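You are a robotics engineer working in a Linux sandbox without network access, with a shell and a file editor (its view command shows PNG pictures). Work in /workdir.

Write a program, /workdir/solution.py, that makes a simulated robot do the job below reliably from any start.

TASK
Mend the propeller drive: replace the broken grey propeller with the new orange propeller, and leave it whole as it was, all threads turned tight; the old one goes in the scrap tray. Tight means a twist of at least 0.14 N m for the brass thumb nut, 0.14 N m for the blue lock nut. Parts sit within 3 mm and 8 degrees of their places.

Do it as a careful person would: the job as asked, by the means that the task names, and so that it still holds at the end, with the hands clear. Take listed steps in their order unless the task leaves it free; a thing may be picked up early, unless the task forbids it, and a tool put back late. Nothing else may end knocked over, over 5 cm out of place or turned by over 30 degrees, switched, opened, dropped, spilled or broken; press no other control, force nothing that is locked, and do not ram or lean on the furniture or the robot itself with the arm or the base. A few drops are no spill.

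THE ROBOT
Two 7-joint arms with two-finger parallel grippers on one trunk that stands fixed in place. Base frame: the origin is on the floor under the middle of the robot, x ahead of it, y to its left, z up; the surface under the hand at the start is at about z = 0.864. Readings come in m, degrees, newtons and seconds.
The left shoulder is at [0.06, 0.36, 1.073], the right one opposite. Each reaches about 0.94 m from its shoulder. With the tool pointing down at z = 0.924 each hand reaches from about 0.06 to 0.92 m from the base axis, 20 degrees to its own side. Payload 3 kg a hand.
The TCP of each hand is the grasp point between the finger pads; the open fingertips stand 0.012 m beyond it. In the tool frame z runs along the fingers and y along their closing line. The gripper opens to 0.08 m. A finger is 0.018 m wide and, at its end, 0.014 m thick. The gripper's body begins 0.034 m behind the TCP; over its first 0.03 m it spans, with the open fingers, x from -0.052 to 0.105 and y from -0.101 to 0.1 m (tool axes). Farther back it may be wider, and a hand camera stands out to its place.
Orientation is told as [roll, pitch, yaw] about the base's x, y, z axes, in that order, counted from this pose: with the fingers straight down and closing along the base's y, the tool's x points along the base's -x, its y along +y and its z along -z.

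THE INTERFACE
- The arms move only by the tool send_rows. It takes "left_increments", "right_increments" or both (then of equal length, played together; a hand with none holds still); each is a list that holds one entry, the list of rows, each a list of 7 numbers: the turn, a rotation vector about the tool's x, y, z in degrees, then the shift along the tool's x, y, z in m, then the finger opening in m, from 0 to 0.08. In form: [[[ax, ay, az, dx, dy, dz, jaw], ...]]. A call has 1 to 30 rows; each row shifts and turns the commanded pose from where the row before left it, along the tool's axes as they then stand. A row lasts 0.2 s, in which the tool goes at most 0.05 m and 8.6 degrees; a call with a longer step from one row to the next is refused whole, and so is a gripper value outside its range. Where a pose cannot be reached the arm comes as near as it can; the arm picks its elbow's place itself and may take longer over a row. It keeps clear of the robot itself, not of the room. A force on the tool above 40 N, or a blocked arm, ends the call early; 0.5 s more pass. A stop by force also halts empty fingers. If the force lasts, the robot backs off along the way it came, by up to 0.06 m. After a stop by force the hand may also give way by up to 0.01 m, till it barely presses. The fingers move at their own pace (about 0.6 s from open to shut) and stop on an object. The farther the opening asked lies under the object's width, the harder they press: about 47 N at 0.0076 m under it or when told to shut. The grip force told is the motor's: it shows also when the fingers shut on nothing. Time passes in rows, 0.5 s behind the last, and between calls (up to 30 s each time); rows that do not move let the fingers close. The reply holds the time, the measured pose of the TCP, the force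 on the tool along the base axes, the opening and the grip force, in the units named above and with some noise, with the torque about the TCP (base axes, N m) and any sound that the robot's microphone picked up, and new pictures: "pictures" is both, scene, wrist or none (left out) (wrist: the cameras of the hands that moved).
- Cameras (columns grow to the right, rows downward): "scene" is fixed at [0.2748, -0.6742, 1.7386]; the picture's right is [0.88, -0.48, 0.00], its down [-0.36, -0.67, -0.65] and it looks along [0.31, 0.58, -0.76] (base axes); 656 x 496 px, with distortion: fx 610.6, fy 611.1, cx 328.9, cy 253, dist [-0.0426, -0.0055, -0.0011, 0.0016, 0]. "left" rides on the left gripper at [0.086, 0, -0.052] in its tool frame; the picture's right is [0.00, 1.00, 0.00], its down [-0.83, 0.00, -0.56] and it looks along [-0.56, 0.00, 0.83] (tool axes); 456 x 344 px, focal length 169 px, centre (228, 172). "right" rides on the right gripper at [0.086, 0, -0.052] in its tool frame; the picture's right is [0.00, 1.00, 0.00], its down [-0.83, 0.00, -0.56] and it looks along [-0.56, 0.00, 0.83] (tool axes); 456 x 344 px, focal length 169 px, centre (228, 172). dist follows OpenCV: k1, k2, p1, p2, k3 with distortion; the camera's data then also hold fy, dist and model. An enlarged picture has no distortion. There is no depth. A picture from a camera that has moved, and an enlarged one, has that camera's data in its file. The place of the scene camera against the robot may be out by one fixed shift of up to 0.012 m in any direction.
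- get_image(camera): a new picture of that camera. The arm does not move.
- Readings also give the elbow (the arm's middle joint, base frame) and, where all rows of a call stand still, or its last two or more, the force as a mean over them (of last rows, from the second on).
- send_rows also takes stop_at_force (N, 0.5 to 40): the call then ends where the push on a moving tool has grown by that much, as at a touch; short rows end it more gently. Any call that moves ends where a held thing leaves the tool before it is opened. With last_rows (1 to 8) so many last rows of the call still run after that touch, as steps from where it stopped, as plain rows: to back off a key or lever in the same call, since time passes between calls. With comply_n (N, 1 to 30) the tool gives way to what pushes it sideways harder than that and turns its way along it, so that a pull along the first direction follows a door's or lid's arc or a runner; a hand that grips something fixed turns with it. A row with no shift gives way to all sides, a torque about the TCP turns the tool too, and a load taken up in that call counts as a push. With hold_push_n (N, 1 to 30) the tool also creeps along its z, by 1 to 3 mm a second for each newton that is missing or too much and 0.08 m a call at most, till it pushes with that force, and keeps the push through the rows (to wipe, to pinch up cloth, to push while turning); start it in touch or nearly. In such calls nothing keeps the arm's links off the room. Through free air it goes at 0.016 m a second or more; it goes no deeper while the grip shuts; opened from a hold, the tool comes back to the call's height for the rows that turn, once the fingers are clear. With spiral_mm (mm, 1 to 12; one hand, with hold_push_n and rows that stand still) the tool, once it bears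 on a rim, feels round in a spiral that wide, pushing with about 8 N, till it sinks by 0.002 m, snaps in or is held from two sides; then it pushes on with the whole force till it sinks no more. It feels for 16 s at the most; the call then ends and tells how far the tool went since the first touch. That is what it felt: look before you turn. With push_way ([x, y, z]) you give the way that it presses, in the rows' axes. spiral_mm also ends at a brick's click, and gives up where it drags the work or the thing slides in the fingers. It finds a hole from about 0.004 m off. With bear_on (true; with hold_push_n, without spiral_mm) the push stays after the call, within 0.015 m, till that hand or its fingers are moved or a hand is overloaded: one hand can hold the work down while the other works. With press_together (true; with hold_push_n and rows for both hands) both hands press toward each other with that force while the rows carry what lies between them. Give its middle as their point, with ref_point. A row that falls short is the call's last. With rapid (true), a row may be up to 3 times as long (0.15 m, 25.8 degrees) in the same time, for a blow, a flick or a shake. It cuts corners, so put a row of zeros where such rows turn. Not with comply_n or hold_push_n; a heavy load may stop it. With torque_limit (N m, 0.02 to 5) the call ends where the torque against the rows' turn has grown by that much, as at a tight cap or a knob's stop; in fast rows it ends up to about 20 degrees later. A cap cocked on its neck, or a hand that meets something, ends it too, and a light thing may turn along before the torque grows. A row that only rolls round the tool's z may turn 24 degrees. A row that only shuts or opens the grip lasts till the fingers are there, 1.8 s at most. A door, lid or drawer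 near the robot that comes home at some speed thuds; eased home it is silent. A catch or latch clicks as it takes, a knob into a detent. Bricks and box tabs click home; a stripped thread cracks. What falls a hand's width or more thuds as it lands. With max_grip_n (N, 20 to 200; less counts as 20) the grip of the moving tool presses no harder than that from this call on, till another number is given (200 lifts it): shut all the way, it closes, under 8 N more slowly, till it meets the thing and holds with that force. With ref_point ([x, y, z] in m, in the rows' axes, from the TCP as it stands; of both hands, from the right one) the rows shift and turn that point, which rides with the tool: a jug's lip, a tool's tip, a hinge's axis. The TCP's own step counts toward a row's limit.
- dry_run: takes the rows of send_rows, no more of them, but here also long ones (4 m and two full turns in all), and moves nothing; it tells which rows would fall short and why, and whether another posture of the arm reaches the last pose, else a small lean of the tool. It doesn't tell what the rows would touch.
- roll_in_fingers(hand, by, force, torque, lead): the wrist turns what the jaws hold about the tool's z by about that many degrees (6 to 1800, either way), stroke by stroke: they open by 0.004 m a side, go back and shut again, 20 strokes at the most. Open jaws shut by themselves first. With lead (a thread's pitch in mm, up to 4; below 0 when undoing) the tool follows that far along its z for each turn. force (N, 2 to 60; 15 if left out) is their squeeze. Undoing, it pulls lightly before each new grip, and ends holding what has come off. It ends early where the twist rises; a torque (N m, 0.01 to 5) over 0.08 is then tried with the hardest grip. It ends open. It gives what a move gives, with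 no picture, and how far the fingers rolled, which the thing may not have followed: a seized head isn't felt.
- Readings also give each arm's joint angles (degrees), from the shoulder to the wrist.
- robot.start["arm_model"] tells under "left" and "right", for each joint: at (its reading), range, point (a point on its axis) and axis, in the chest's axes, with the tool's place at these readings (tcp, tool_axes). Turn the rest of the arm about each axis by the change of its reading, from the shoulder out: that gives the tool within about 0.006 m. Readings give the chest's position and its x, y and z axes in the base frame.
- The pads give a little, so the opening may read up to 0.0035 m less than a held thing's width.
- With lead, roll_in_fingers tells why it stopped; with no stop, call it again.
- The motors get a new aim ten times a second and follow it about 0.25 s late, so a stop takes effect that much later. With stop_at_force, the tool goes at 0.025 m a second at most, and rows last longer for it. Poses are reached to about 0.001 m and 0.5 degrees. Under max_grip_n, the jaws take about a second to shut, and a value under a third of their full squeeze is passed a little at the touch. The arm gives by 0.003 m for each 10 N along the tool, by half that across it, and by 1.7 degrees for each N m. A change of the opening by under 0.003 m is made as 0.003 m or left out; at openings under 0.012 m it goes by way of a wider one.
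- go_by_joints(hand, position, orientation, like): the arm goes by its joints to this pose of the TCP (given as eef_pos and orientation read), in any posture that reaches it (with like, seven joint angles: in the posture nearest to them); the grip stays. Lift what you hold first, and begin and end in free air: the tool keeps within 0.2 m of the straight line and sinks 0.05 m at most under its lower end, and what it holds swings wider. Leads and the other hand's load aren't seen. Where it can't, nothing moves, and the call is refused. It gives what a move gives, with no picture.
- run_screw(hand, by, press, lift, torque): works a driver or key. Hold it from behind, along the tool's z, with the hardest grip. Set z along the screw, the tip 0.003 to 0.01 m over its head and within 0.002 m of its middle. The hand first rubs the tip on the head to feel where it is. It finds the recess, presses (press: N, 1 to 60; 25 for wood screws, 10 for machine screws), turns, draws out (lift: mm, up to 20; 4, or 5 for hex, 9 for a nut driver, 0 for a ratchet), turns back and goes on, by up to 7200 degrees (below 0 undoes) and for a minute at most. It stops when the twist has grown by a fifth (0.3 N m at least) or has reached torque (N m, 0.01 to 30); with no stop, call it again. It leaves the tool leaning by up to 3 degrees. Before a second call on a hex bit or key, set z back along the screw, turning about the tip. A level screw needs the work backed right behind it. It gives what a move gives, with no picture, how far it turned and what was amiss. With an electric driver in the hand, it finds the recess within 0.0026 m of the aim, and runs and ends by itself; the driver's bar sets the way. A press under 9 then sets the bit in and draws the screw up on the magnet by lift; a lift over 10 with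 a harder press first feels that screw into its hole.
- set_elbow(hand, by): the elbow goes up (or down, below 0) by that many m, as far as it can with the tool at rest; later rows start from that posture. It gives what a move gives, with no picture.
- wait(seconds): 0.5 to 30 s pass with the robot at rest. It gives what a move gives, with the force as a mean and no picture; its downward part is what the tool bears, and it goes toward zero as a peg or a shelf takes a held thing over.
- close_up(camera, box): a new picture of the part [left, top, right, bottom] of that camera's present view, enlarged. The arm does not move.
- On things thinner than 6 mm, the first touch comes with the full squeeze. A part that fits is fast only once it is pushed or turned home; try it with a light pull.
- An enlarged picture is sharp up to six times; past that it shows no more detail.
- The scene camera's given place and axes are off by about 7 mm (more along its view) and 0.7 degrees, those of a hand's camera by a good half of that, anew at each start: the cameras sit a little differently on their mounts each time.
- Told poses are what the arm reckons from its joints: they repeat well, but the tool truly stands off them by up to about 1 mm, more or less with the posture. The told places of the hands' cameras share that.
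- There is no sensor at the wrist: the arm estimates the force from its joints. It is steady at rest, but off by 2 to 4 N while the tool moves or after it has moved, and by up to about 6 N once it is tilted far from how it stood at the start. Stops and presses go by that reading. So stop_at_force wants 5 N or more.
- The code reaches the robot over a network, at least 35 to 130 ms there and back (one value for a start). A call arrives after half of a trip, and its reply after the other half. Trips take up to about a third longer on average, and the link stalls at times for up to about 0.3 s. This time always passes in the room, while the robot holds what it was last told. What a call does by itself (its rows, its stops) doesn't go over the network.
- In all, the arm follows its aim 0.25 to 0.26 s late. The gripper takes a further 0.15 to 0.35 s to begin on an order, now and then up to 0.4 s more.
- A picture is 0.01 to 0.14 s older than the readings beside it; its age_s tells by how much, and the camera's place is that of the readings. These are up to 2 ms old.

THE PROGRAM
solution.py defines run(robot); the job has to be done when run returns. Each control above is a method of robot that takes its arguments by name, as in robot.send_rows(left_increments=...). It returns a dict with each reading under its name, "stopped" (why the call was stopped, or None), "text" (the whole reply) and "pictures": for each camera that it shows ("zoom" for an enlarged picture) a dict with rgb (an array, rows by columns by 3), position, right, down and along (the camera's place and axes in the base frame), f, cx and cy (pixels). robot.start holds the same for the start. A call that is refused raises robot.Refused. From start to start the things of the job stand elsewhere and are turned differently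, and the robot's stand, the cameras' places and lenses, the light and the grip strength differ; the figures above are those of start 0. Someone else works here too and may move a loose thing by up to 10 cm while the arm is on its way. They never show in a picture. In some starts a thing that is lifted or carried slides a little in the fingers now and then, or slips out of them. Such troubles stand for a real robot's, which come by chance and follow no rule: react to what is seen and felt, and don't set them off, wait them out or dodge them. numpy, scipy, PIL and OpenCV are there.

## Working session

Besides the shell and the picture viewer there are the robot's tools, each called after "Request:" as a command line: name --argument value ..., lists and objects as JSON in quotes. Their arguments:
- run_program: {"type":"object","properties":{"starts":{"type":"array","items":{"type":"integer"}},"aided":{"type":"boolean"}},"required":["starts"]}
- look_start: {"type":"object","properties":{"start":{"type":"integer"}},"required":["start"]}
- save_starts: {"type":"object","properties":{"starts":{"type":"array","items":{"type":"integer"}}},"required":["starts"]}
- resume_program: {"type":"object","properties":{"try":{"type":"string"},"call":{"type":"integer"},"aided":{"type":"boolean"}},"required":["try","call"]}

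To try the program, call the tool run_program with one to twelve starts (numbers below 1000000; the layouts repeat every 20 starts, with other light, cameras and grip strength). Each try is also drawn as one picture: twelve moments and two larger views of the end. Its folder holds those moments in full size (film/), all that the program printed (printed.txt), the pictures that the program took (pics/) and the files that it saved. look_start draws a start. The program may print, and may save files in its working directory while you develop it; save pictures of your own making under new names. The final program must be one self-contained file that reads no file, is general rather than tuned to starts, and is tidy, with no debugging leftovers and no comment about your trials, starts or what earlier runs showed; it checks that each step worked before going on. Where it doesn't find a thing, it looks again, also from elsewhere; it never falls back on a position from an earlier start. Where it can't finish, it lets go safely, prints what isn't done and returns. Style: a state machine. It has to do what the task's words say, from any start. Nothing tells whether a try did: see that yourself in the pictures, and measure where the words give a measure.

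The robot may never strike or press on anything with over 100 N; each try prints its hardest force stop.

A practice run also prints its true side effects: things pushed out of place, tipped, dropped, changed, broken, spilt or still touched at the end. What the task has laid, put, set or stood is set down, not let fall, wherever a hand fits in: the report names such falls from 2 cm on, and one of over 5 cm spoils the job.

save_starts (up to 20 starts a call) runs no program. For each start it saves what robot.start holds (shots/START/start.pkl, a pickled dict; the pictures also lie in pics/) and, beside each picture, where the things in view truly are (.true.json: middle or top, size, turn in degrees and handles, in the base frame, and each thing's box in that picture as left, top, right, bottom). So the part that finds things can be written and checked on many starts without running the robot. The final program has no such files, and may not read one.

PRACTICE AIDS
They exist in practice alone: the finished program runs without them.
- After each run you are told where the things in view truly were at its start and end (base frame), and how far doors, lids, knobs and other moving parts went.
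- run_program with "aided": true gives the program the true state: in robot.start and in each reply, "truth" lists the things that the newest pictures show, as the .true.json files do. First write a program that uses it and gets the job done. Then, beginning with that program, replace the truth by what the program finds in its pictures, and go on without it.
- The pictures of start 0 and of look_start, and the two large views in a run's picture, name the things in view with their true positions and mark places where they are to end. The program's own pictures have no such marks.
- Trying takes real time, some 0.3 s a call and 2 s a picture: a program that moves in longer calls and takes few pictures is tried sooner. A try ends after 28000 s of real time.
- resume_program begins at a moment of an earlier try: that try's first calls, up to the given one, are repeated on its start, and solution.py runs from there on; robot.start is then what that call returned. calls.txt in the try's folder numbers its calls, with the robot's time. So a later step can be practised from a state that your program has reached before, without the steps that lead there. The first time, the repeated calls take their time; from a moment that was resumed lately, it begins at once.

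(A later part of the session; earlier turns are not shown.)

```bash
cd /workdir && wc -l src/*.py && cat build.sh && cat src/a_vision.py
```

```text
  347 src/a_vision.py
  240 src/b_arm.py
  744 src/c_job.py
  125 src/z_dev.py
   25 src/z_drop.py
 1481 total
#!/bin/bash
cd /workdir
cat src/a_vision.py src/b_arm.py src/c_job.py > final.py
if [ "$1" = final ]; then cp final.py solution.py; else cat final.py src/z_dev.py $2 > solution.py; fi
python3 -m py_compile solution.py && wc -l solution.py
"""Replace the broken propeller of the propeller drive.

The hand on the tray's side takes off the spinner cone, the blue lock nut, the brass thumb nut and
the washer, stands them on the bench and lays the old propeller in the tray. The hand nearer to the
new propeller sets that on the shaft. Then the parts go back on in the reverse order. A part that
gets lost is looked for, stood up or turned over if need be, and its step is taken up again.

Things are found by matching their shapes in the pictures of the hand cameras. Heights and the
exact line of the shaft are felt with the fingers. Lengths are in metres, angles in degrees.
"""
from contextlib import suppress
from dataclasses import dataclass
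from enum import Enum, auto
from typing import NamedTuple

import cv2
import numpy as np
from scipy import ndimage
from scipy.spatial.transform import Rotation

BENCH = 0.864           # height of the bench top
PLATE = BENCH + 0.112   # height of the drive's backplate, until it has been felt
STAND = BENCH + 0.020   # height at which the new propeller rests on its stand
UP = np.array([0.0, 0.0, 1.0])

WOOD = (-0.45, -1.25), (-0.25, -0.75)   # the bench's range of log(green / red), log(blue / red)
GREY, RED, ORANGE = (0.25, 0.7), (-0.9, -0.5), (-0.35, -0.6)   # colours as against the bench
BRASS, BLUE = (-0.05, -0.75), (0.8, 1.9)

BORE = 0.0043
CONE = np.array([(0.029, 0), (0.029, 0.016), (0.0275, 0.032), (0.024, 0.044), (0.020, 0.054),
                 (0.014, 0.064), (0.007, 0.071), (0, 0.074)])   # radius, height
COWL = np.array([(0.055, -0.1), (0.05, -0.072), (0.046, -0.04), (0.032, 0)])
BLADE = np.array([(0.016, 0.0062, 0.004), (0.035, 0.0088, 0.0045), (0.057, 0.0122, 0.004),
                  (0.076, 0.012, 0.0032), (0.095, 0.0105, 0.0022), (0.115, 0.007, 0.001)])


# ---------------------------------------------------------------------------------------- seeing

def heading(angle):
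    """Horizontal unit vector(s) at this angle from the base's x axis."""
    a = np.radians(angle)
    return np.stack([np.cos(a), np.sin(a), np.zeros_like(a)], -1)


def bearing(vector):
    return np.degrees(np.arctan2(vector[1], vector[0]))


def at(place, height):
    return np.array([place[0], place[1], height], float)


def wrap(angle, period=360):
    return (angle + period / 2) % period - period / 2


def distance(places, place):
    """As seen from above."""
    return np.linalg.norm(np.subtract(places, place)[..., :2], axis=-1)


def circle(radius, height, count, x=0.0):
    return radius * heading(np.linspace(0, 360, count + 1)) + [x, 0, height]


def segments(*lines):
    return np.concatenate([np.stack([line[:-1], line[1:]], 1) for line in lines])


def polyline(corners, pieces):
    corners = np.array(corners, float)
    steps = np.linspace(0, len(corners) - 1, pieces + 1)
    return np.stack([np.interp(steps, np.arange(len(corners)), c) for c in corners.T], -1)


def rectangle(x, y, height, pieces):
    corners = [(x, y, height), (-x, y, height), (-x, -y, height), (x, -y, height), (x, y, height)]
    return polyline(corners, pieces)


def revolved(profile, pieces, count):
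    """Points on a round surface whose profile is given as (radius, height) corners."""
    return np.concatenate([circle(radius, height, count)[1:] for radius, height in polyline(profile, pieces)])


def placed(points, poses):
    """A thing's own points in the base frame, for a pose (x, y, z, angle) or for each of several."""
    poses = np.asarray(poses)[..., None, :]
    along, across = heading(poses[..., 3]), heading(poses[..., 3] + 90)
    return poses[..., :3] + points[:, :1] * along + points[:, 1:2] * across + points[:, 2:] * UP


def grid(*axes):
    return np.stack(np.meshgrid(*axes, indexing='ij'), -1).reshape(-1, len(axes))


def mean_of_seen(samples):
    """Mean of each row, without the samples outside the picture; not a number if most are."""
    seen = np.isfinite(samples).sum(1)
    return np.where(seen > 0.35 * samples.shape[1], np.nansum(samples, 1) / np.maximum(seen, 1), np.nan)


class View:
    """One picture, held as colour ratios (which ignore shadows) and as thin directed edges."""

    def __init__(self, picture, shift=0.0):
        self.origin = np.array(picture['position']) + shift
        self.axes = np.array([picture['right'], picture['down'], picture['along']])
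        self.focal = picture['f']
        self.middle = np.array([picture['cx'], picture['cy']]) - 0.5
        smooth = cv2.GaussianBlur(picture['rgb'].astype(np.float32), (0, 0), 1.0)
        red, green, blue = cv2.split(np.log(smooth + 3))
        self.tint = np.dstack([green - red, blue - red])
        self.edges = self.thin_edges(np.log(smooth + 8))
        self.blurred = {}

    @staticmethod
    def thin_edges(image):
        """Edge pixels as vectors of twice the gradient's angle, so that polarity drops out."""
        dx, dy = (cv2.Sobel(image, cv2.CV_32F, *order, ksize=5) for order in ((1, 0), (0, 1)))
        double = np.dstack([(dx * dx - dy * dy).sum(2), 2 * (dx * dy).sum(2)])
        power = np.linalg.norm(double, axis=2)
        angle = 0.5 * np.arctan2(double[..., 1], double[..., 0])
        v, u = np.indices(power.shape, dtype=np.float32)
        ridge = np.ones(power.shape, bool)
        for side in (-1, 1):
            ridge &= power >= cv2.remap(power, u + side * np.cos(angle), v + side * np.sin(angle),
                                        cv2.INTER_LINEAR)
        return double * (ridge / (power + 8 * np.median(power) + 2))[..., None]

    def pixels(self, points):
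        local = (points - self.origin) @ self.axes.T
        return self.middle + self.focal * local[..., :2] / np.maximum(local[..., 2:], 0.01)

    def sample(self, layer, pixels, blur):
        """Values of a layer at pixels (rows x columns x 2); not a number outside the picture."""
        blur = round(float(np.clip(blur, 1, 12)) * 2) / 2
        if (layer, blur) not in self.blurred:
            gain = blur * np.sqrt(2 * np.pi) if layer == 'edges' else 1
            self.blurred[layer, blur] = cv2.GaussianBlur(getattr(self, layer), (0, 0), blur) * float(gain)
        return cv2.remap(self.blurred[layer, blur], pixels.astype(np.float32), None,
                         cv2.INTER_LINEAR, borderValue=(np.nan, np.nan))

    def scale(self, point):
        """Pixels per metre at this point."""
        return self.focal / max((point - self.origin) @ self.axes[2], 0.05)


class Shape:
    """A thing's look in its own frame: points on it and around it, their colour contrast, its edges.

    `outline` gives the edges for a camera at a given place in that frame.
    """

    def __init__(self, face, around, contrast, outline, step, turn_step=0):
        self.face, self.around = np.array(face, float), np.array(around, float)
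        self.contrast = np.array(contrast)
        self.outline, self.step, self.turn_step = outline, step, turn_step

    def colour_match(self, view, poses, blur):
        """About 1 where the points on the thing have its colour and those around it have not."""
        face, around = (view.sample('tint', view.pixels(placed(points, poses)), blur)
                        for points in (self.face, self.around))
        wood = np.clip(mean_of_seen(around), *WOOD)[:, None]
        size = np.linalg.norm(self.contrast)

        def share(tints):
            found = (tints - wood) / size
            along = found @ self.contrast / size
            aside = np.linalg.norm(found - along[..., None] * self.contrast / size, axis=2)
            match = np.minimum(along, 0.9 + 0.1 * along) - aside - np.maximum(along - 1.8, 0)
            return mean_of_seen(np.maximum(match, 0))

        return np.nan_to_num(share(face) - share(around))

    def edge_match(self, view, poses, blur):
        middle = poses.mean(0)
        camera = Rotation.from_euler('z', -middle[3], degrees=True).apply(view.origin - middle[:3])
        edges = self.outline(camera)
        start, end = (view.pixels(placed(edges[:, i], poses)) for i in (0, 1))
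        angle = 2 * np.arctan2(end[..., 1] - start[..., 1], end[..., 0] - start[..., 0])
        found = np.nan_to_num(view.sample('edges', (start + end) / 2, blur))
        return -(found[..., 0] * np.cos(angle) + found[..., 1] * np.sin(angle)).mean(1)


def silhouette(surface, camera):
    """The hull of a surface as a camera above it sees it."""
    shadow = (surface[:, :2] - camera[:2]) * camera[2] / (camera[2] - surface[:, 2:])
    hull = cv2.convexHull((1000 * shadow).astype(np.float32), returnPoints=False)[:, 0]
    return segments(surface[np.append(hull, hull[0])])


def ring_shape(radius, height, contrast):
    edges = segments(circle(radius, height, 36), circle(BORE, height, 16))
    return Shape(circle(0.68 * radius, height, 10)[1:], circle(radius + 0.012, height / 2, 14)[1:],
                 contrast, lambda camera: edges, step=0.003)


def lying_shape(profile, middle, contrast, droop=0):
    """A round part on its side: its top droops toward x, and this height of it is over the origin."""
    radius, length = profile[0][0], profile[-1][1]
    turn = Rotation.from_euler('y', 90 + droop, degrees=True)
    surface = turn.apply(revolved(profile, 21, 48) - middle * UP)
    axis = -surface[:, 2].min() * UP

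    def lay(points):
        return turn.apply(points - middle * UP) + axis

    def outline(camera):
        hull = silhouette(surface + axis, camera)[:, 0]
        way = np.cumsum([0, *np.linalg.norm(np.roll(hull, -1, 0) - hull, axis=1)])
        even = np.stack([np.interp(np.linspace(0, way[-1], 49), way, [*c, c[0]]) for c in hull.T], -1)
        level = middle + turn.apply(UP) @ (camera - axis)
        rims = [] if 0 < level < length else [lay(circle(*profile[0 if level < 0 else -1], 24))]
        return segments(even, *rims)

    face = lay(grid([0], radius * np.array([-0.4, 0, 0.4]), middle + length * np.array([-0.2, 0, 0.2])))
    around = lay(rectangle(length / 2 + 0.018, radius + 0.014, 0, 16)[1:, ::-1] + length / 2 * UP)
    return Shape(face, around, contrast, outline, step=radius / 4.5, turn_step=4)


def slot_outline(camera):
    """The rim of that slot in the cone's skirt which faces the camera."""
    side = 0 if camera[0] > 0 else 180
    rim = polyline([(-28.5, 0), (-27, 0.017), (27, 0.017), (28.5, 0)], 36)
    return segments(CONE[0, 0] * heading(side + rim[:, 0]) + rim[:, 1:] * UP)


def propeller_shape(contrast, first, last, hub=True):
    """A propeller whose blades show between these two of their stations."""
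    spots = [end * r for end in (-1, 1) for r in np.linspace(BLADE[first, 0] + 0.004, BLADE[last, 0] - 0.006, 5)]
    face = [(x, 0, 0.006) for x in spots]
    edge = polyline(BLADE[first:last + 1], 4 * (last - first))
    lines = [edge * [end, end * side, side] + 0.006 * UP for end in (-1, 1) for side in (-1, 1)]
    if hub:
        face += [(x, y, 0.012) for x in (-0.004, 0.004) for y in (-0.011, 0.011)]
        lines += [circle(0.0147, 0.012, 32), circle(BORE, 0.012, 16),
                  circle(0.0022, 0.012, 8, -0.0095), circle(0.0022, 0.012, 8, 0.0095)]
    edges = segments(*lines)
    return Shape(face, [(x, y, 0.006) for x in spots for y in (-0.026, 0.026)], contrast,
                 lambda camera: edges, step=0.006, turn_step=np.degrees(0.006 / spots[-1]))


CONE_SURFACE = revolved(CONE, 28, 72)
TRAY_RIM = rectangle(0.145, 0.05, 0.02, 64)
CONE_SHAPE = Shape(np.concatenate([circle(0.016, h, 6)[1:] for h in (0.02, 0.04)]), circle(0.052, 0.03, 16)[1:],
                   GREY, lambda camera: silhouette(CONE_SURFACE, camera), step=0.006)
DRIVE_SHAPE = Shape(np.concatenate([circle(0.04, h, 12)[4:9] for h in (-0.04, -0.025)]),
                    circle(0.085, -0.04, 16)[1:], RED, CONE_SHAPE.outline, step=0.008)
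SLOT_SHAPE = Shape([], [], GREY, slot_outline, step=0)
BLADES_SHAPE = propeller_shape(GREY, 1, 3, hub=False)
OLD_SHAPE = propeller_shape(GREY, 0, 3)
NEW_SHAPE = propeller_shape(ORANGE, 0, 5)
TRAY_SHAPE = Shape(rectangle(0.13, 0.036, 0.012, 16)[1:], rectangle(0.18, 0.08, 0.012, 24)[1:], GREY,
                   lambda camera: segments(TRAY_RIM), step=0.012, turn_step=6)


class Found(NamedTuple):
    place: np.ndarray
    angle: float
    colour: float
    edges: float

    @property
    def score(self):
        return self.colour + 2 * self.edges

    @property
    def convincing(self):
        return self.edges > 0.33 and self.score > 1.15


def best(matches):
    return max(matches, key=lambda match: match.score)


def locate(views, shape, centre, reach, angles=None, free_depth=False, by_colour=True, where=None):
    """Best match of a shape whose foot is within reach (x, y) of centre: by colour, then by edges.

    With free_depth its size in the first view tells how far away it is, rather than its height.
    `where` tells which places come into question.
    """
    def colour_match(poses, step):
        return np.mean([shape.colour_match(view, poses, min(0.4 * step * view.scale(centre), 3))
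                        for view in views], 0) * by_colour

    def edge_match(poses, step):
        return np.mean([shape.edge_match(view, poses, 0.8 * step * view.scale(poses[0, :3]))
                        for view in views], 0)

    spacing = shape.step if by_colour else shape.step / 2
    spans = [c + np.arange(-r, r + 1e-6, spacing) for c, r in zip(centre, reach)]
    poses = grid(*spans, [centre[2]], np.arange(0, 180, shape.turn_step or 180) if angles is None else angles)
    scores = np.concatenate([colour_match(chunk, spacing) if by_colour else edge_match(chunk, spacing / 2)
                             for chunk in np.array_split(poses, len(poses) // 8000 + 1)])
    if where:
        scores[~where(poses)] = -9
    near = np.arange(-3, 4.0)
    matches = []
    for _ in range(4):
        pose = poses[np.argmax(scores)]
        scores[distance(poses, pose) < 4 * shape.step] = -9
        moves = grid(near * shape.step, near * shape.step, [0], np.unique(near * shape.turn_step))
        if free_depth:
            ray = np.append(pose[:3] + shape.face.mean(0) - views[0].origin, 0)
            moves = np.concatenate([moves + 0.08 * k * ray for k in near])
        for share in (0.5, 0.25, 0.12, 0.06, 0.03)[0 if by_colour else 1:]:
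            trials, step = pose + share * moves, share * shape.step
            pose = trials[np.argmax(edge_match(trials, step) + 0.3 * colour_match(trials, step))]
        step = 0.2 * shape.step
        matches.append(Found(pose[:3], pose[3], colour_match(pose[None], step)[0],
                             edge_match(pose[None], step)[0]))
    return best(matches)


def crossing(origins, targets):
    """Where two lines of sight come nearest to each other, and by how much they miss."""
    rays = np.subtract(targets, origins)
    lengths = np.linalg.lstsq((rays * [[1], [-1]]).T, origins[1] - origins[0], rcond=None)[0]
    ends = origins + lengths[:, None] * rays
    return ends.mean(0), np.linalg.norm(ends[0] - ends[1])


def slot_angle(view, place):
    """Direction of the cone's slots, and how clearly one was seen."""
    poses = grid(*place[:, None], bearing(view.origin - place) + np.arange(-50, 50.1, 0.5))
    scores = SLOT_SHAPE.edge_match(view, poses, 0.0006 * view.scale(place))
    return poses[np.argmax(scores), 3], scores.max()


class BenchMap:
    """Places on the bench, and how far each lies inside (or, below 0, outside) its bare wood."""
    CELL = 0.004

    def __init__(self, views):
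        xs, ys = np.arange(0.4, 1.0, self.CELL), np.arange(-0.9, 0.9, self.CELL)
        self.places = grid(xs, ys, [BENCH]).reshape(len(xs), len(ys), 3)
        tints = np.array([view.sample('tint', view.pixels(self.places), 1.5) for view in views])
        wood = (np.abs(tints - np.clip(tints, *WOOD)) < (0.14, 0.22)).all(3).any(0)
        patches, _ = ndimage.label(cv2.medianBlur(wood.astype(np.uint8), 3))
        wood = patches == 1 + np.argmax(np.bincount(patches.ravel(), minlength=2)[1:])
        self.bare = self.CELL * (ndimage.distance_transform_edt(wood) - ndimage.distance_transform_edt(~wood))

    def bare_at(self, places):
        cells = (places[:, :2] - self.places[0, 0, :2]) / self.CELL
        return ndimage.map_coordinates(self.bare, cells.T, order=0, cval=-1)
```

```bash
cd /workdir && cat src/b_arm.py
```

```text
# ---------------------------------------------------------------------------------------- moving

FINGERS_DOWN = np.diag([-1.0, 1.0, -1.0])
FINGERTIPS = 0.012   # how far they stand beyond the TCP
PALM = 0.034         # how far it lies behind the TCP
WRIST = 0.21         # how far it lies behind the TCP
REACH = 0.795        # from the shoulder to the wrist
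WIDE_OPEN = 0.08
WRIST_TURN = 150     # each way from the middle of its range
STROKE = 288         # the turn that the wrist gives a nut in one grip


class Setback(Exception):
    """A step did not work out."""


class OutOfReach(Setback):
    """The arm did not get to where it was sent."""


def tool_axes(yaw, tilt=(0, 0)):
    """Fingers down and turned by yaw, then tilted about the tool's x and y."""
    return (Rotation.from_euler('z', yaw, degrees=True).as_matrix() @ FINGERS_DOWN
            @ Rotation.from_rotvec([*tilt, 0], degrees=True).as_matrix())


def hand_boxes(opening):
    """Fingers, body and camera as pairs of opposite corners in the tool's axes."""
    finger = opening / 2 + 0.02
    return np.array([[(-0.009, -finger, -PALM), (0.009, finger, FINGERTIPS)],
                     [(-0.052, -0.101, -0.25), (0.052, 0.101, -PALM)],
                     [(0, -0.05, -0.1), (0.108, 0.05, -PALM)]])


def turn_between(axes, other):
    return Rotation.from_matrix(axes.T @ other).as_rotvec(degrees=True)


def shift_row(jaw, advance=0.0):
    return [[0, 0, 0, 0, 0, advance, jaw]]


def roll_rows(jaw, turn, advance=0.0, step=24):
    """Rows that roll the tool clockwise, as seen from above, while it goes down by advance."""
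    count = max(1, int(np.ceil(abs(turn) / step - 1e-9)))
    return [[0, 0, turn / count, 0, 0, advance / count, jaw]] * count


class Arm:
    """One arm with its hand and camera. Rows build on the commanded pose, which is kept as the aim."""

    def __init__(self, robot, side):
        self.robot, self.side, self.reply = robot, side, robot.start
        self.sign = 1 if side == 'left' else -1
        self.shoulder = np.add(robot.start['chest position'], robot.start['arm_model'][side]['point'][0])
        self.load = None      # the part in the fingers
        self.shaft = None     # where this arm reckons the drive's shaft to stand
        self.tilt = (0, 0)    # that the next moves give the hand
        self.aim_as_measured()
        lens = robot.start['pictures'][side]
        self.lens_place = self.axes.T @ (lens['position'] - self.position)
        self.lens_axes = np.array([lens['right'], lens['down'], lens['along']]) @ self.axes
        self.lens_size, self.focal = np.array(lens['rgb'].shape[1::-1]), lens['f']
        self.lens_shift = np.zeros(3)   # how far the camera truly is from its told place, in tool axes

    def read(self, name):
        return self.reply[f'{self.side}_{name}']

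    @property
    def position(self):
        return np.array(self.read('eef_pos'))

    @property
    def axes(self):
        return Rotation.from_euler('xyz', self.read('orientation'), degrees=True).as_matrix() @ FINGERS_DOWN

    @property
    def twisted(self):
        """Whether the elbow has strayed to a side, as the forearm's roll tells with the fingers down."""
        return abs(self.read('joint angles')[4]) > 12

    def middle_yaw(self, place):
        """The yaw at which the wrist is in the middle of its range when the hand is at this place."""
        return bearing(place - self.shoulder) - 45 * self.sign

    def yaws_along(self, angle, place, period=180):
        """The yaws in the wrist's range that repeat this angle with this period, the handiest first."""
        middle = self.middle_yaw(place)
        yaws = middle + wrap(angle + np.arange(0, 360, period) - middle)
        return sorted(yaws[abs(yaws - middle) < WRIST_TURN], key=lambda yaw: abs(yaw - middle + 20 * self.sign))

    def yaw_along(self, angle, place):
        return self.yaws_along(angle, place)[0]

    def yaw_near(self, angle, place):
        middle = self.middle_yaw(place)
        return middle + np.clip(wrap(angle - middle), -WRIST_TURN, WRIST_TURN)

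    def within_reach(self, place, height):
        """The point at this height, as near to the place as the arm gets."""
        to_wrist = -WRIST * tool_axes(self.yaw, self.tilt)[:, 2]
        stretch = at(place, height) + to_wrist - self.shoulder
        share = min(1, np.sqrt(REACH ** 2 - stretch[2] ** 2) / distance(stretch, 0))
        return at(self.shoulder + share * stretch - to_wrist, height)

    def aim_as_measured(self):
        self.aim, self.aim_axes, self.arrivals = self.position, self.axes, 1
        wrist = bearing(self.aim - self.shoulder) + self.sign * self.read('joint angles')[6]
        _, _, z, w = Rotation.from_matrix(self.aim_axes @ FINGERS_DOWN).as_quat()
        self.yaw = wrist + wrap(2 * np.degrees(np.arctan2(z, w)) - wrist)
        self.jaw = 0.0 if self.read('grasp_force') > 5 else min(self.read('width'), WIDE_OPEN)

    def send(self, rows, **options):
        """Play rows; tells whether a touch that was asked for ended them."""
        rows, start = np.array(rows, float), self.aim
        rows[:, :6] = np.diff(rows[:, :6].cumsum(0).round(4), axis=0, prepend=0)   # as fine as the robot takes them
        self.reply = self.robot.send_rows(**{self.side + '_increments': [rows.tolist()]}, **options)
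        for row in rows:
            self.aim = self.aim + self.aim_axes @ row[3:6]
            self.yaw += self.aim_axes[2] @ row[:3]
            self.aim_axes = self.aim_axes @ Rotation.from_rotvec(row[:3], degrees=True).as_matrix()
        self.jaw = rows[-1, 6]
        stopped = self.reply['stopped'] or ''
        touched, fell_short = 'as much as was asked' in stopped, 'out of reach' in self.reply['text']
        miss = np.linalg.norm(self.position - self.aim) + 0.001 * np.linalg.norm(turn_between(self.axes, self.aim_axes))
        if touched:
            way = self.aim - start
            self.aim = start + way * ((self.position - start) @ way) / max(way @ way, 1e-12)
        elif stopped or fell_short or 'hold_push_n' in options:
            self.aim_as_measured()
        if self.load and ('left the tool' in stopped or self.read('width') < self.load.widths[0]):
            lost, self.load = self.load, None
            lost.place = at(self.position, BENCH)
            raise Setback(f'the {lost.name} slipped out of the fingers')
        if stopped and not touched and 'spiral_mm' not in options:
            raise Setback(f'the {self.side} arm was stopped: {stopped}')
        if fell_short and not touched and miss > 0.005:
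            raise OutOfReach(f'the {self.side} arm does not reach its aim')
        return touched

    def go(self, position, yaw=None, jaw=None, step=0.048, via=(), **options):
        """Move in straight lines; tells whether a touch that was asked for ended the move."""
        yaw = self.yaw if yaw is None else yaw
        jaw = self.jaw if jaw is None else jaw
        tilt = turn_between(tool_axes(self.yaw), self.aim_axes)[:2]
        if abs(yaw - self.yaw) > 20 and np.linalg.norm(tilt) < 8:
            self.turn_to(yaw, jaw)
            tilt = turn_between(tool_axes(self.yaw), self.aim_axes)[:2]
        turning_rows = (abs(yaw - self.yaw) + np.linalg.norm(self.tilt - tilt)) / 7.5
        path = [self.aim]
        for stop in (*via, position):
            count = max(np.linalg.norm(stop - path[-1]) / step, turning_rows if stop is position else 0)
            path.extend(np.linspace(path[-1], stop, int(count) + 2)[1:])
        angles = np.linspace([self.yaw, *tilt], [yaw, *self.tilt], len(path))
        axes = [self.aim_axes] + [tool_axes(row[0], row[1:]) for row in angles[1:]]
        rows = [[*turn_between(axes[i], axes[i + 1]), *axes[i].T @ (path[i + 1] - path[i]), jaw]
                for i in range(len(path) - 1)]
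        for first in range(0, len(rows), 30):
            if self.send(rows[first:first + 30], **options):
                return True
        self.yaw = yaw
        return False

    def turn_to(self, yaw, jaw=None):
        self.send(roll_rows(self.jaw if jaw is None else jaw, self.yaw - yaw))

    def arrive(self, position, yaw=None, jaw=None, **options):
        """Move through free air; the pose that is reached refines the reckoning of the aim."""
        self.go(position, yaw, jaw, **options)
        miss = self.position - self.aim
        if np.linalg.norm(miss) > 0.006:
            self.aim_as_measured()
            raise OutOfReach(f'the {self.side} arm stays short of its aim')
        self.arrivals += 1
        share = max(1 / self.arrivals, 0.15)
        self.aim = self.aim + share * miss
        twist = share * turn_between(self.aim_axes, self.axes)
        self.aim_axes = self.aim_axes @ Rotation.from_rotvec(twist, degrees=True).as_matrix()

    def untwist(self, position):
        """Go by the joints to this position, with the fingers down and the elbow upright."""
        self.reply = self.robot.go_by_joints(hand=self.side, position=position.tolist(), orientation=[0, 0, 0],
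                                             like=self.robot.start['arm_model'][self.side]['at'])
        self.aim_as_measured()

    def rise_to(self, height):
        if self.aim[2] < height - 0.005:
            self.go(self.within_reach(self.aim, height), step=0.01 if self.load else 0.03)

    def travel(self, place, height, yaw=None, jaw=None):
        """Go up to this height if need be, then over to the place."""
        self.rise_to(height)
        self.arrive(at(place, height), yaw, jaw)

    def back_off(self, length, step=0.01):
        self.go(self.aim - length * self.aim_axes[:, 2], step=step)

    def feel(self, target, step=0.002, force=5):
        """Move gently; tells whether the hand met something. A touch counts once it repeats."""
        left_at_touch = np.inf
        while True:
            stopped = self.go(target, step=step, stop_at_force=force)
            left = np.linalg.norm(target - self.position)
            if left > left_at_touch - 0.001:
                return True
            if not stopped:
                return False
            left_at_touch = left

    def feel_down(self, lowest, **options):
        return self.feel(at(self.aim, lowest), **options)

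    def squeeze(self, force=200):
        self.send(shift_row(0), max_grip_n=force)
        return self.read('width')

    def grip(self, part):
        width = self.squeeze()
        if not part.widths[0] < width < part.widths[1]:
            self.release(part.opening)
            raise Setback(f'the fingers missed the {part.name}')
        self.load = part

    def release(self, opening):
        self.load = None
        self.send(shift_row(opening))

    def look(self, point=None, radius=None):
        """A view from the hand's camera, enlarged to this radius about a point if that is given."""
        if point is None:
            picture = self.robot.get_image(camera=self.side)['pictures'][self.side]
        else:
            local = self.lens_axes @ (self.axes.T @ (point - self.position) - self.lens_place)
            half = self.lens_size * np.clip(radius * self.focal / local[2] / self.lens_size[1], 1 / 12, 1 / 2)
            middle = np.clip(self.lens_size / 2 + self.focal * local[:2] / local[2], half, self.lens_size - half)
            box = [int(round(edge)) for edge in (*(middle - half), *(middle + half))]
            picture = self.robot.close_up(camera=self.side, box=box)['pictures']['zoom']
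        return View(picture, self.axes @ self.lens_shift)
```

```bash
cd /workdir && sed -n 1,380p src/c_job.py
```

```text
# --------------------------------------------------------------------------------------- the job

SHAFT_TIP = 0.043        # heights over the backplate
TRAVEL = 0.105
OVERVIEW = BENCH + 0.28  # height from which a lost part is looked for
TRAY_FLOOR = BENCH + 0.004
BY_THE_DRIVE = 0.3       # within this distance of the shaft, parts are carried high
ENTRY = 0.06             # the last stretch to a loose part, which goes along the fingers
PITCH = 0.00125
THREAD = 6 * PITCH       # how far a nut is screwed on
TIGHT = 0.17             # N m, with a margin over what is asked
MAX_SETBACKS = 8         # in one step
MAX_STATES = 40


@dataclass(eq=False)
class Part:
    """A part of the drive: its build, how it is handled, and what is known of its whereabouts."""
    name: str
    shape: Shape
    radius: float
    thickness: float
    foot: float                 # height of its seat over the backplate
    hang: float                 # from the TCP down to its foot, when held
    widths: tuple               # between which the fingers stand on it
    opening: float              # of the fingers when clear of it
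    berth: float                # how far from the drive it is parked
    side_shape: Shape = None
    pitches: tuple = (-20, 40)  # how far the hand can pitch on it before it meets the bench
    clearance: float = 0.033    # over the bench when it is carried; allows for the tray and a slide
    seated_top: float = None    # as felt before it was taken off
    place: np.ndarray = None    # off the drive
    angle: float = 0.0
    lying: bool = False         # on its side
    upright_at: float = 0.0     # the hand's pitch at which it stands upright in the present grip


def ring(name, contrast, radius, thickness, **handling):
    return Part(name, ring_shape(radius, thickness, contrast), radius, thickness, hang=0.0134,
                widths=(2 * radius - 0.005, 2 * radius + 0.001), opening=2 * radius + 0.016,
                side_shape=lying_shape([(radius, 0), (radius, thickness)], thickness / 2, contrast), **handling)


def propeller(name, shape, **handling):
    return Part(name, shape, 0.0147, 0.012, foot=0, widths=(0.024, 0.031), berth=0.3, **handling)


class State(Enum):
    SURVEY = auto()
    MEASURE = auto()
    NEXT_STEP = auto()
    TAKE_OFF = auto()
    PICK_UP = auto()
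    PARK = auto()
    SCRAP = auto()
    MOUNT = auto()
    SEAT = auto()
    TURN_OVER = auto()
    RECOVER = auto()
    GIVE_UP = auto()
    CLEAR = auto()
    DONE = auto()


class Job:
    """The state machine. Each state is the method of its name, which returns the next state."""

    def __init__(self, robot):
        self.robot = robot
        self.arms = [Arm(robot, 'left'), Arm(robot, 'right')]
        self.cone = Part('spinner cone', CONE_SHAPE, 0.029, 0.074, foot=0, hang=0.074 - PALM,
                         widths=(0.036, 0.061), opening=WIDE_OPEN, berth=0.64, clearance=0.053,
                         side_shape=lying_shape(CONE, 0.028, GREY, droop=28), pitches=(-32, 60))
        self.blue = ring('blue lock nut', BLUE, 0.0118, 0.011, foot=0.028, berth=0.44)
        self.brass = ring('brass thumb nut', BRASS, 0.0133, 0.011, foot=0.017, berth=0.36)
        self.washer = ring('washer', GREY, 0.0135, 0.005, foot=0.012, berth=0.28)
        self.old = propeller('old propeller', OLD_SHAPE, hang=0.0138, opening=0.042)
        self.new = propeller('new propeller', NEW_SHAPE, hang=0.0145, opening=0.044)
        self.nuts, self.propellers = (self.blue, self.brass), (self.old, self.new)
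        self.kept = [self.cone, self.blue, self.brass, self.washer]
        self.steps = ([(part, State.PARK) for part in self.kept]
                      + [(self.old, State.SCRAP), (self.new, State.MOUNT)]
                      + [(part, State.MOUNT) for part in reversed(self.kept)])
        self.part = self.goal = self.arm = None   # of the step at hand
        self.worker = self.helper = None          # the arm on the tray's side, and the other one
        self.tray = self.bench = self.blades = None
        self.plate = PLATE
        self.setbacks = self.states = 0
        self.blocked = []                         # postures in which the hand did not get to the part

    def run(self, state=State.SURVEY):
        while state is not State.DONE:
            self.states += 1
            ending = state in (State.GIVE_UP, State.CLEAR)
            if not ending and (self.setbacks > MAX_SETBACKS or self.states > MAX_STATES):
                state, ending = State.GIVE_UP, True
            try:
                state = getattr(self, state.name.lower())()
            except (Setback, self.robot.Refused) as setback:
                print(f'{state.name}: {setback}')
                self.setbacks += 1
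                if ending:
                    state = State.CLEAR if state is State.GIVE_UP else State.DONE
                else:
                    state = State.RECOVER if self.part else State.SURVEY

    # States

    def survey(self):
        """Find the drive, the tray and the new propeller; each new attempt looks from elsewhere."""
        x, y, height = [(0.52, 0.26, 0.36), (0.58, 0.32, 0.32), (0.54, 0.38, 0.36)][self.setbacks % 3]
        for arm in self.arms:
            arm.travel((x, y * arm.sign), BENCH + height, 0, WIDE_OPEN)
        views = [arm.look() for arm in self.arms]
        drive = locate(views, DRIVE_SHAPE, at((0.7, 0), PLATE), (0.22, 0.4))
        if drive.colour < 0.3:
            raise Setback('the drive is not in sight')
        for arm in self.arms:
            arm.shaft = drive.place

        def sight(shape, height, name):
            found = best(locate([view], shape, at((0.7, 0.33 * arm.sign), height), (0.2, 0.33))
                         for arm, view in zip(self.arms, views))
            if found.colour < 0.4 or found.edges < 0.28:
                raise Setback(f'the {name} is not in sight')
            return found

        self.tray = sight(TRAY_SHAPE, BENCH, 'scrap tray')
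        self.new.place, self.new.angle = sight(NEW_SHAPE, STAND, self.new.name)[:2]
        self.worker, self.helper = self.arms if self.tray.place[1] > drive.place[1] else self.arms[::-1]
        self.bench = BenchMap(views)
        return State.MEASURE

    def measure(self):
        """Each hand looks at the cone from two sides, which gives the shaft and its camera's error."""
        for arm in (self.helper, self.worker):
            self.use(arm)
            sights = self.look_from_both_sides(CONE_SHAPE, arm.shaft)
            if not sights:
                raise Setback('the cone is not seen from close by')
            arm.shaft = at(np.mean([found.place for found, _, _ in sights], 0), PLATE)
            error = np.mean([axes.T @ (found.place - arm.shaft) for found, _, axes in sights], 0)
            arm.lens_shift = arm.lens_shift - error
        arm.turn_to(0)
        found = locate([arm.look(arm.shaft, 0.11)], BLADES_SHAPE, arm.shaft, (0, 0))
        if not found.convincing:
            raise Setback('the old propeller is not in sight')
        self.blades = self.old.angle = found.angle
        return State.NEXT_STEP

    def next_step(self):
        if self.part:
            self.steps.pop(0)
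        if not self.steps:
            print('The propeller is replaced.')
            return State.CLEAR
        self.part, self.goal = self.steps[0]
        self.setbacks, self.states, self.blocked = 0, 0, []
        if self.part is self.new:
            self.use(self.helper)
            self.centre_on_shaft(self.plate + SHAFT_TIP - 0.004, 0.022)
        return State.PICK_UP if self.goal is State.MOUNT else State.TAKE_OFF

    def take_off(self):
        """Lift the topmost part off the shaft; a nut is undone first."""
        arm, part = self.use(self.worker), self.part
        if part is self.old:
            self.find_tray()
        top = self.feel_top()
        if part.seated_top is None:
            if abs(top - self.plate - part.foot - part.thickness) > (0.008 if part is self.cone else 0.003):
                raise Setback(f'the {part.name} is not felt in its seat')
            part.seated_top = top
            if part in (self.cone, self.blue):
                self.plate = top - part.foot - part.thickness
        if part is self.blue:
            self.centre_on_shaft(top - part.thickness + part.hang, part.opening)
        self.reach_around(top)
        part.upright_at = 0
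        if part in self.nuts:
            self.unscrew()
        else:
            arm.grip(part)
        arm.go(at(arm.shaft, arm.aim[2] + 0.014), step=0.002 if part is self.cone else 0.005)
        arm.go(at(arm.shaft, self.over_tip()), step=0.01)
        return State.TURN_OVER if self.goal is State.MOUNT else self.goal

    def pick_up(self):
        """Take the loose part from where it lies now."""
        part = self.part
        if part is self.old:
            self.find_tray()
        self.hover_over_part()
        arm = self.arm
        target, yaw, pitch = self.choose_grip()
        first_yaw = yaw
        if part in (*self.nuts, self.washer) and not part.lying and pitch == 0:
            across = yaw + 90 * np.sign(arm.middle_yaw(target) - yaw)
            if min(self.room(target, angle, 0) for angle in np.linspace(across, yaw, 7)) > 0.002:
                first_yaw = across
        if pitch:
            arm.rise_to(self.plate + TRAVEL)
        arm.tilt = (5 * np.sin(np.radians(yaw)) if part is self.new else 0, pitch)
        target = target + self.lean_offset(yaw)
        entry = target - ENTRY * tool_axes(yaw, arm.tilt)[:, 2]
        self.blocked.append((yaw, pitch))
        arm.arrive(at(entry, max(arm.aim[2], entry[2])), first_yaw, min(part.opening + 0.004, WIDE_OPEN))
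        for stop in (entry, target):
            if arm.feel(stop, step=0.005) and np.linalg.norm(arm.position - target) > 0.006:
                raise Setback(f'the hand met something on its way to the {part.name}')
        self.blocked.pop()
        if first_yaw != yaw:
            arm.squeeze(20)
            arm.release(part.opening)
            arm.turn_to(yaw)
        if part is self.cone and not part.lying:
            arm.feel_down(target[2] - 0.010)
        part.upright_at = part.pitches[int(abs(wrap(yaw - part.angle)) > 90)] if part.lying else pitch
        arm.grip(part)
        arm.back_off(ENTRY if pitch else 0.025, step=0.007)
        arm.tilt = (0.7 * arm.tilt[0], pitch)
        return State.PARK if part.upright_at else self.goal

    def park(self):
        """Stand the held part on a bare place of the bench, and see that it stands there."""
        self.set_down()
        self.hover_over_part()
        return State.NEXT_STEP if self.goal is State.PARK and not self.part.lying else State.PICK_UP

    def scrap(self):
        """Lay the old propeller in the tray, and see that the tray is still under it."""
        arm, part, floor = self.arm, self.part, TRAY_FLOOR + self.part.hang
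        middle = at(self.tray.place, floor)
        self.carry(middle + 0.028 * UP, arm.yaw_along(self.tray.angle, middle))
        if not arm.feel_down(floor - 0.008) or arm.position[2] > floor + 0.013:
            raise Setback('the floor of the tray is not felt')
        self.let_go(at(middle, TRAY_FLOOR))
        self.find_tray()
        if not self.in_tray(part.place, margins=(0.115, 0.015)):
            raise Setback(f'the {part.name} is not in the tray')
        return State.NEXT_STEP

    def mount(self):
        """Lower the held part over the shaft and let go once it cannot fall off."""
        arm, part = self.arm, self.part
        yaw = arm.yaw_along(self.blades, arm.shaft)
        self.carry(at(arm.shaft, self.over_tip()) + self.lean_offset(yaw), yaw)
        seated = self.plate + part.foot + part.hang
        if part is self.cone:
            arm.arrive(at(arm.shaft, seated + 0.028), step=0.008)
        arm.feel_down(seated - 0.005, step=0.003, force=6)
        if part is self.cone:
            self.snap_cone()
        elif not self.is_on_shaft():
            arm.send(shift_row(0) * 5, hold_push_n=8, spiral_mm=5)
            arm.feel_down(seated - 0.005, step=0.003, force=6)
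            if not self.is_on_shaft():
                raise Setback(f'the {part.name} does not go onto the shaft')
        self.let_go(None)
        return State.SEAT

    def seat(self):
        """Feel whether the part on the shaft is home, and bring it there if it is not."""
        arm, part = self.use(self.worker), self.part
        home = self.old.seated_top if part is self.new else part.seated_top
        tight = part not in self.nuts
        for _ in range(4):
            top = self.feel_top()
            if top < home - 0.003:
                raise Setback(f'the {part.name} is not on the shaft')
            if top < home + (0.0025 if part is self.new else 0.0012) and tight:
                return State.NEXT_STEP
            self.reach_around(top + 0.001)
            if part in self.nuts:
                tight = self.screw_down(top - home)
            elif part is self.cone:
                arm.grip(part)
                self.snap_cone()
            else:
                arm.grip(part)
                self.twist_down()
            self.let_go(None)
            if not tight and top < home + THREAD / 3:
                print(f'The {part.name} spins freely on its seat: it has to be turned over.')
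                return State.TAKE_OFF
        raise Setback(f'the {part.name} does not go home')

    def turn_over(self):
        """Pass the held nut to the other hand, which meets it head-on and so has it the other way up."""
        giver, taker, part = self.worker, self.helper, self.part
        meeting = at(giver.shaft + (-0.03, 0.2 * giver.sign, 0), OVERVIEW)
        toward_taker = heading(90 * taker.sign)
        facing = meeting + (2 * part.hang - part.thickness) * toward_taker
        giver.travel(meeting, OVERVIEW, -90 * giver.sign)
        try:
            giver.tilt, taker.tilt = (0, -90), (90 * taker.sign, 0)
            giver.arrive(meeting)
            taker.arrive(facing + 0.14 * toward_taker, 0, part.opening)
            taker.arrive(facing + 0.025 * toward_taker, step=0.02)
            if taker.feel(facing) and np.linalg.norm(taker.position - facing) > 0.004:
                raise Setback('the hands do not fit together')
            taker.grip(part)
            giver.release(part.opening)
            self.arm = taker
        finally:
            taker.back_off(0.14, step=0.02)
            giver.back_off(0.1, step=0.02)
            for arm in (giver, taker):
                arm.tilt = (0, 0)
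                arm.go(arm.aim)
        self.rest(giver)
        return State.MOUNT

    def recover(self):
        """Find out where the part is now, and take the step up from there."""
        arm, part = self.arm, self.part
        arm.tilt = tuple(turn_between(tool_axes(arm.yaw), arm.aim_axes)[:2])
        if not arm.load:
            arm.release(max(part.opening, arm.jaw))
        if arm.aim[2] < self.plate and abs(arm.tilt[1]) > 8:
            arm.back_off(ENTRY)
        arm.rise_to(self.plate + TRAVEL)
        for other in self.arms:
            if other is not arm or (arm.twisted and not arm.load):
                self.rest(other)
        if arm.load:
            return State.PARK
        arm.tilt = (0, 0)
        arm.go(arm.within_reach(arm.aim, arm.aim[2]))
        if part.place is None or distance(part.place, arm.shaft) < 0.03:
            arm = self.use(self.worker)
            if self.feel_top() > self.plate + part.foot + part.thickness - 0.003:
                part.place = None
                return State.SEAT if self.goal is State.MOUNT else State.TAKE_OFF
            part.place = at(arm.shaft, BENCH)
        self.search()
        return State.PICK_UP

    def give_up(self):
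        """Tell what is left to do, and set down what is held."""
        verbs = {State.PARK: 'take off', State.SCRAP: 'scrap', State.MOUNT: 'fit'}
        print('Not done: ' + '; '.join(f'{verbs[goal]} the {part.name}' for part, goal in self.steps))
        if self.arm and self.arm.load:
            self.set_down()
        return State.CLEAR

    def clear(self):
        for arm in self.arms:
            if arm.load:
                arm.feel_down(BENCH + FINGERTIPS, step=0.005)
                arm.release(arm.load.opening)
            self.rest(arm)
        return State.DONE

    # Arms

    def rest(self, arm):
        place, arm.tilt = at((0.5, 0.34 * arm.sign), BENCH + 0.36), (0, 0)
        with suppress(OutOfReach):
            arm.rise_to(self.plate + TRAVEL + 0.02)
            arm.go(place, 0)
        if arm.twisted:
            arm.untwist(place)

    def use(self, arm):
        if self.arm and self.arm is not arm:
            self.rest(self.arm)
        self.arm = arm
        return arm

    def use_arm_for(self, place):
        """The worker, unless the place is a long way for it and nearer to the helper."""
        ways = [distance(place, arm.shoulder) for arm in (self.worker, self.helper)]
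        far = ways[0] > max(ways[1], 0.77) and self.part is not self.old
        return self.use(self.helper if far else self.worker)

    # Finding things
```

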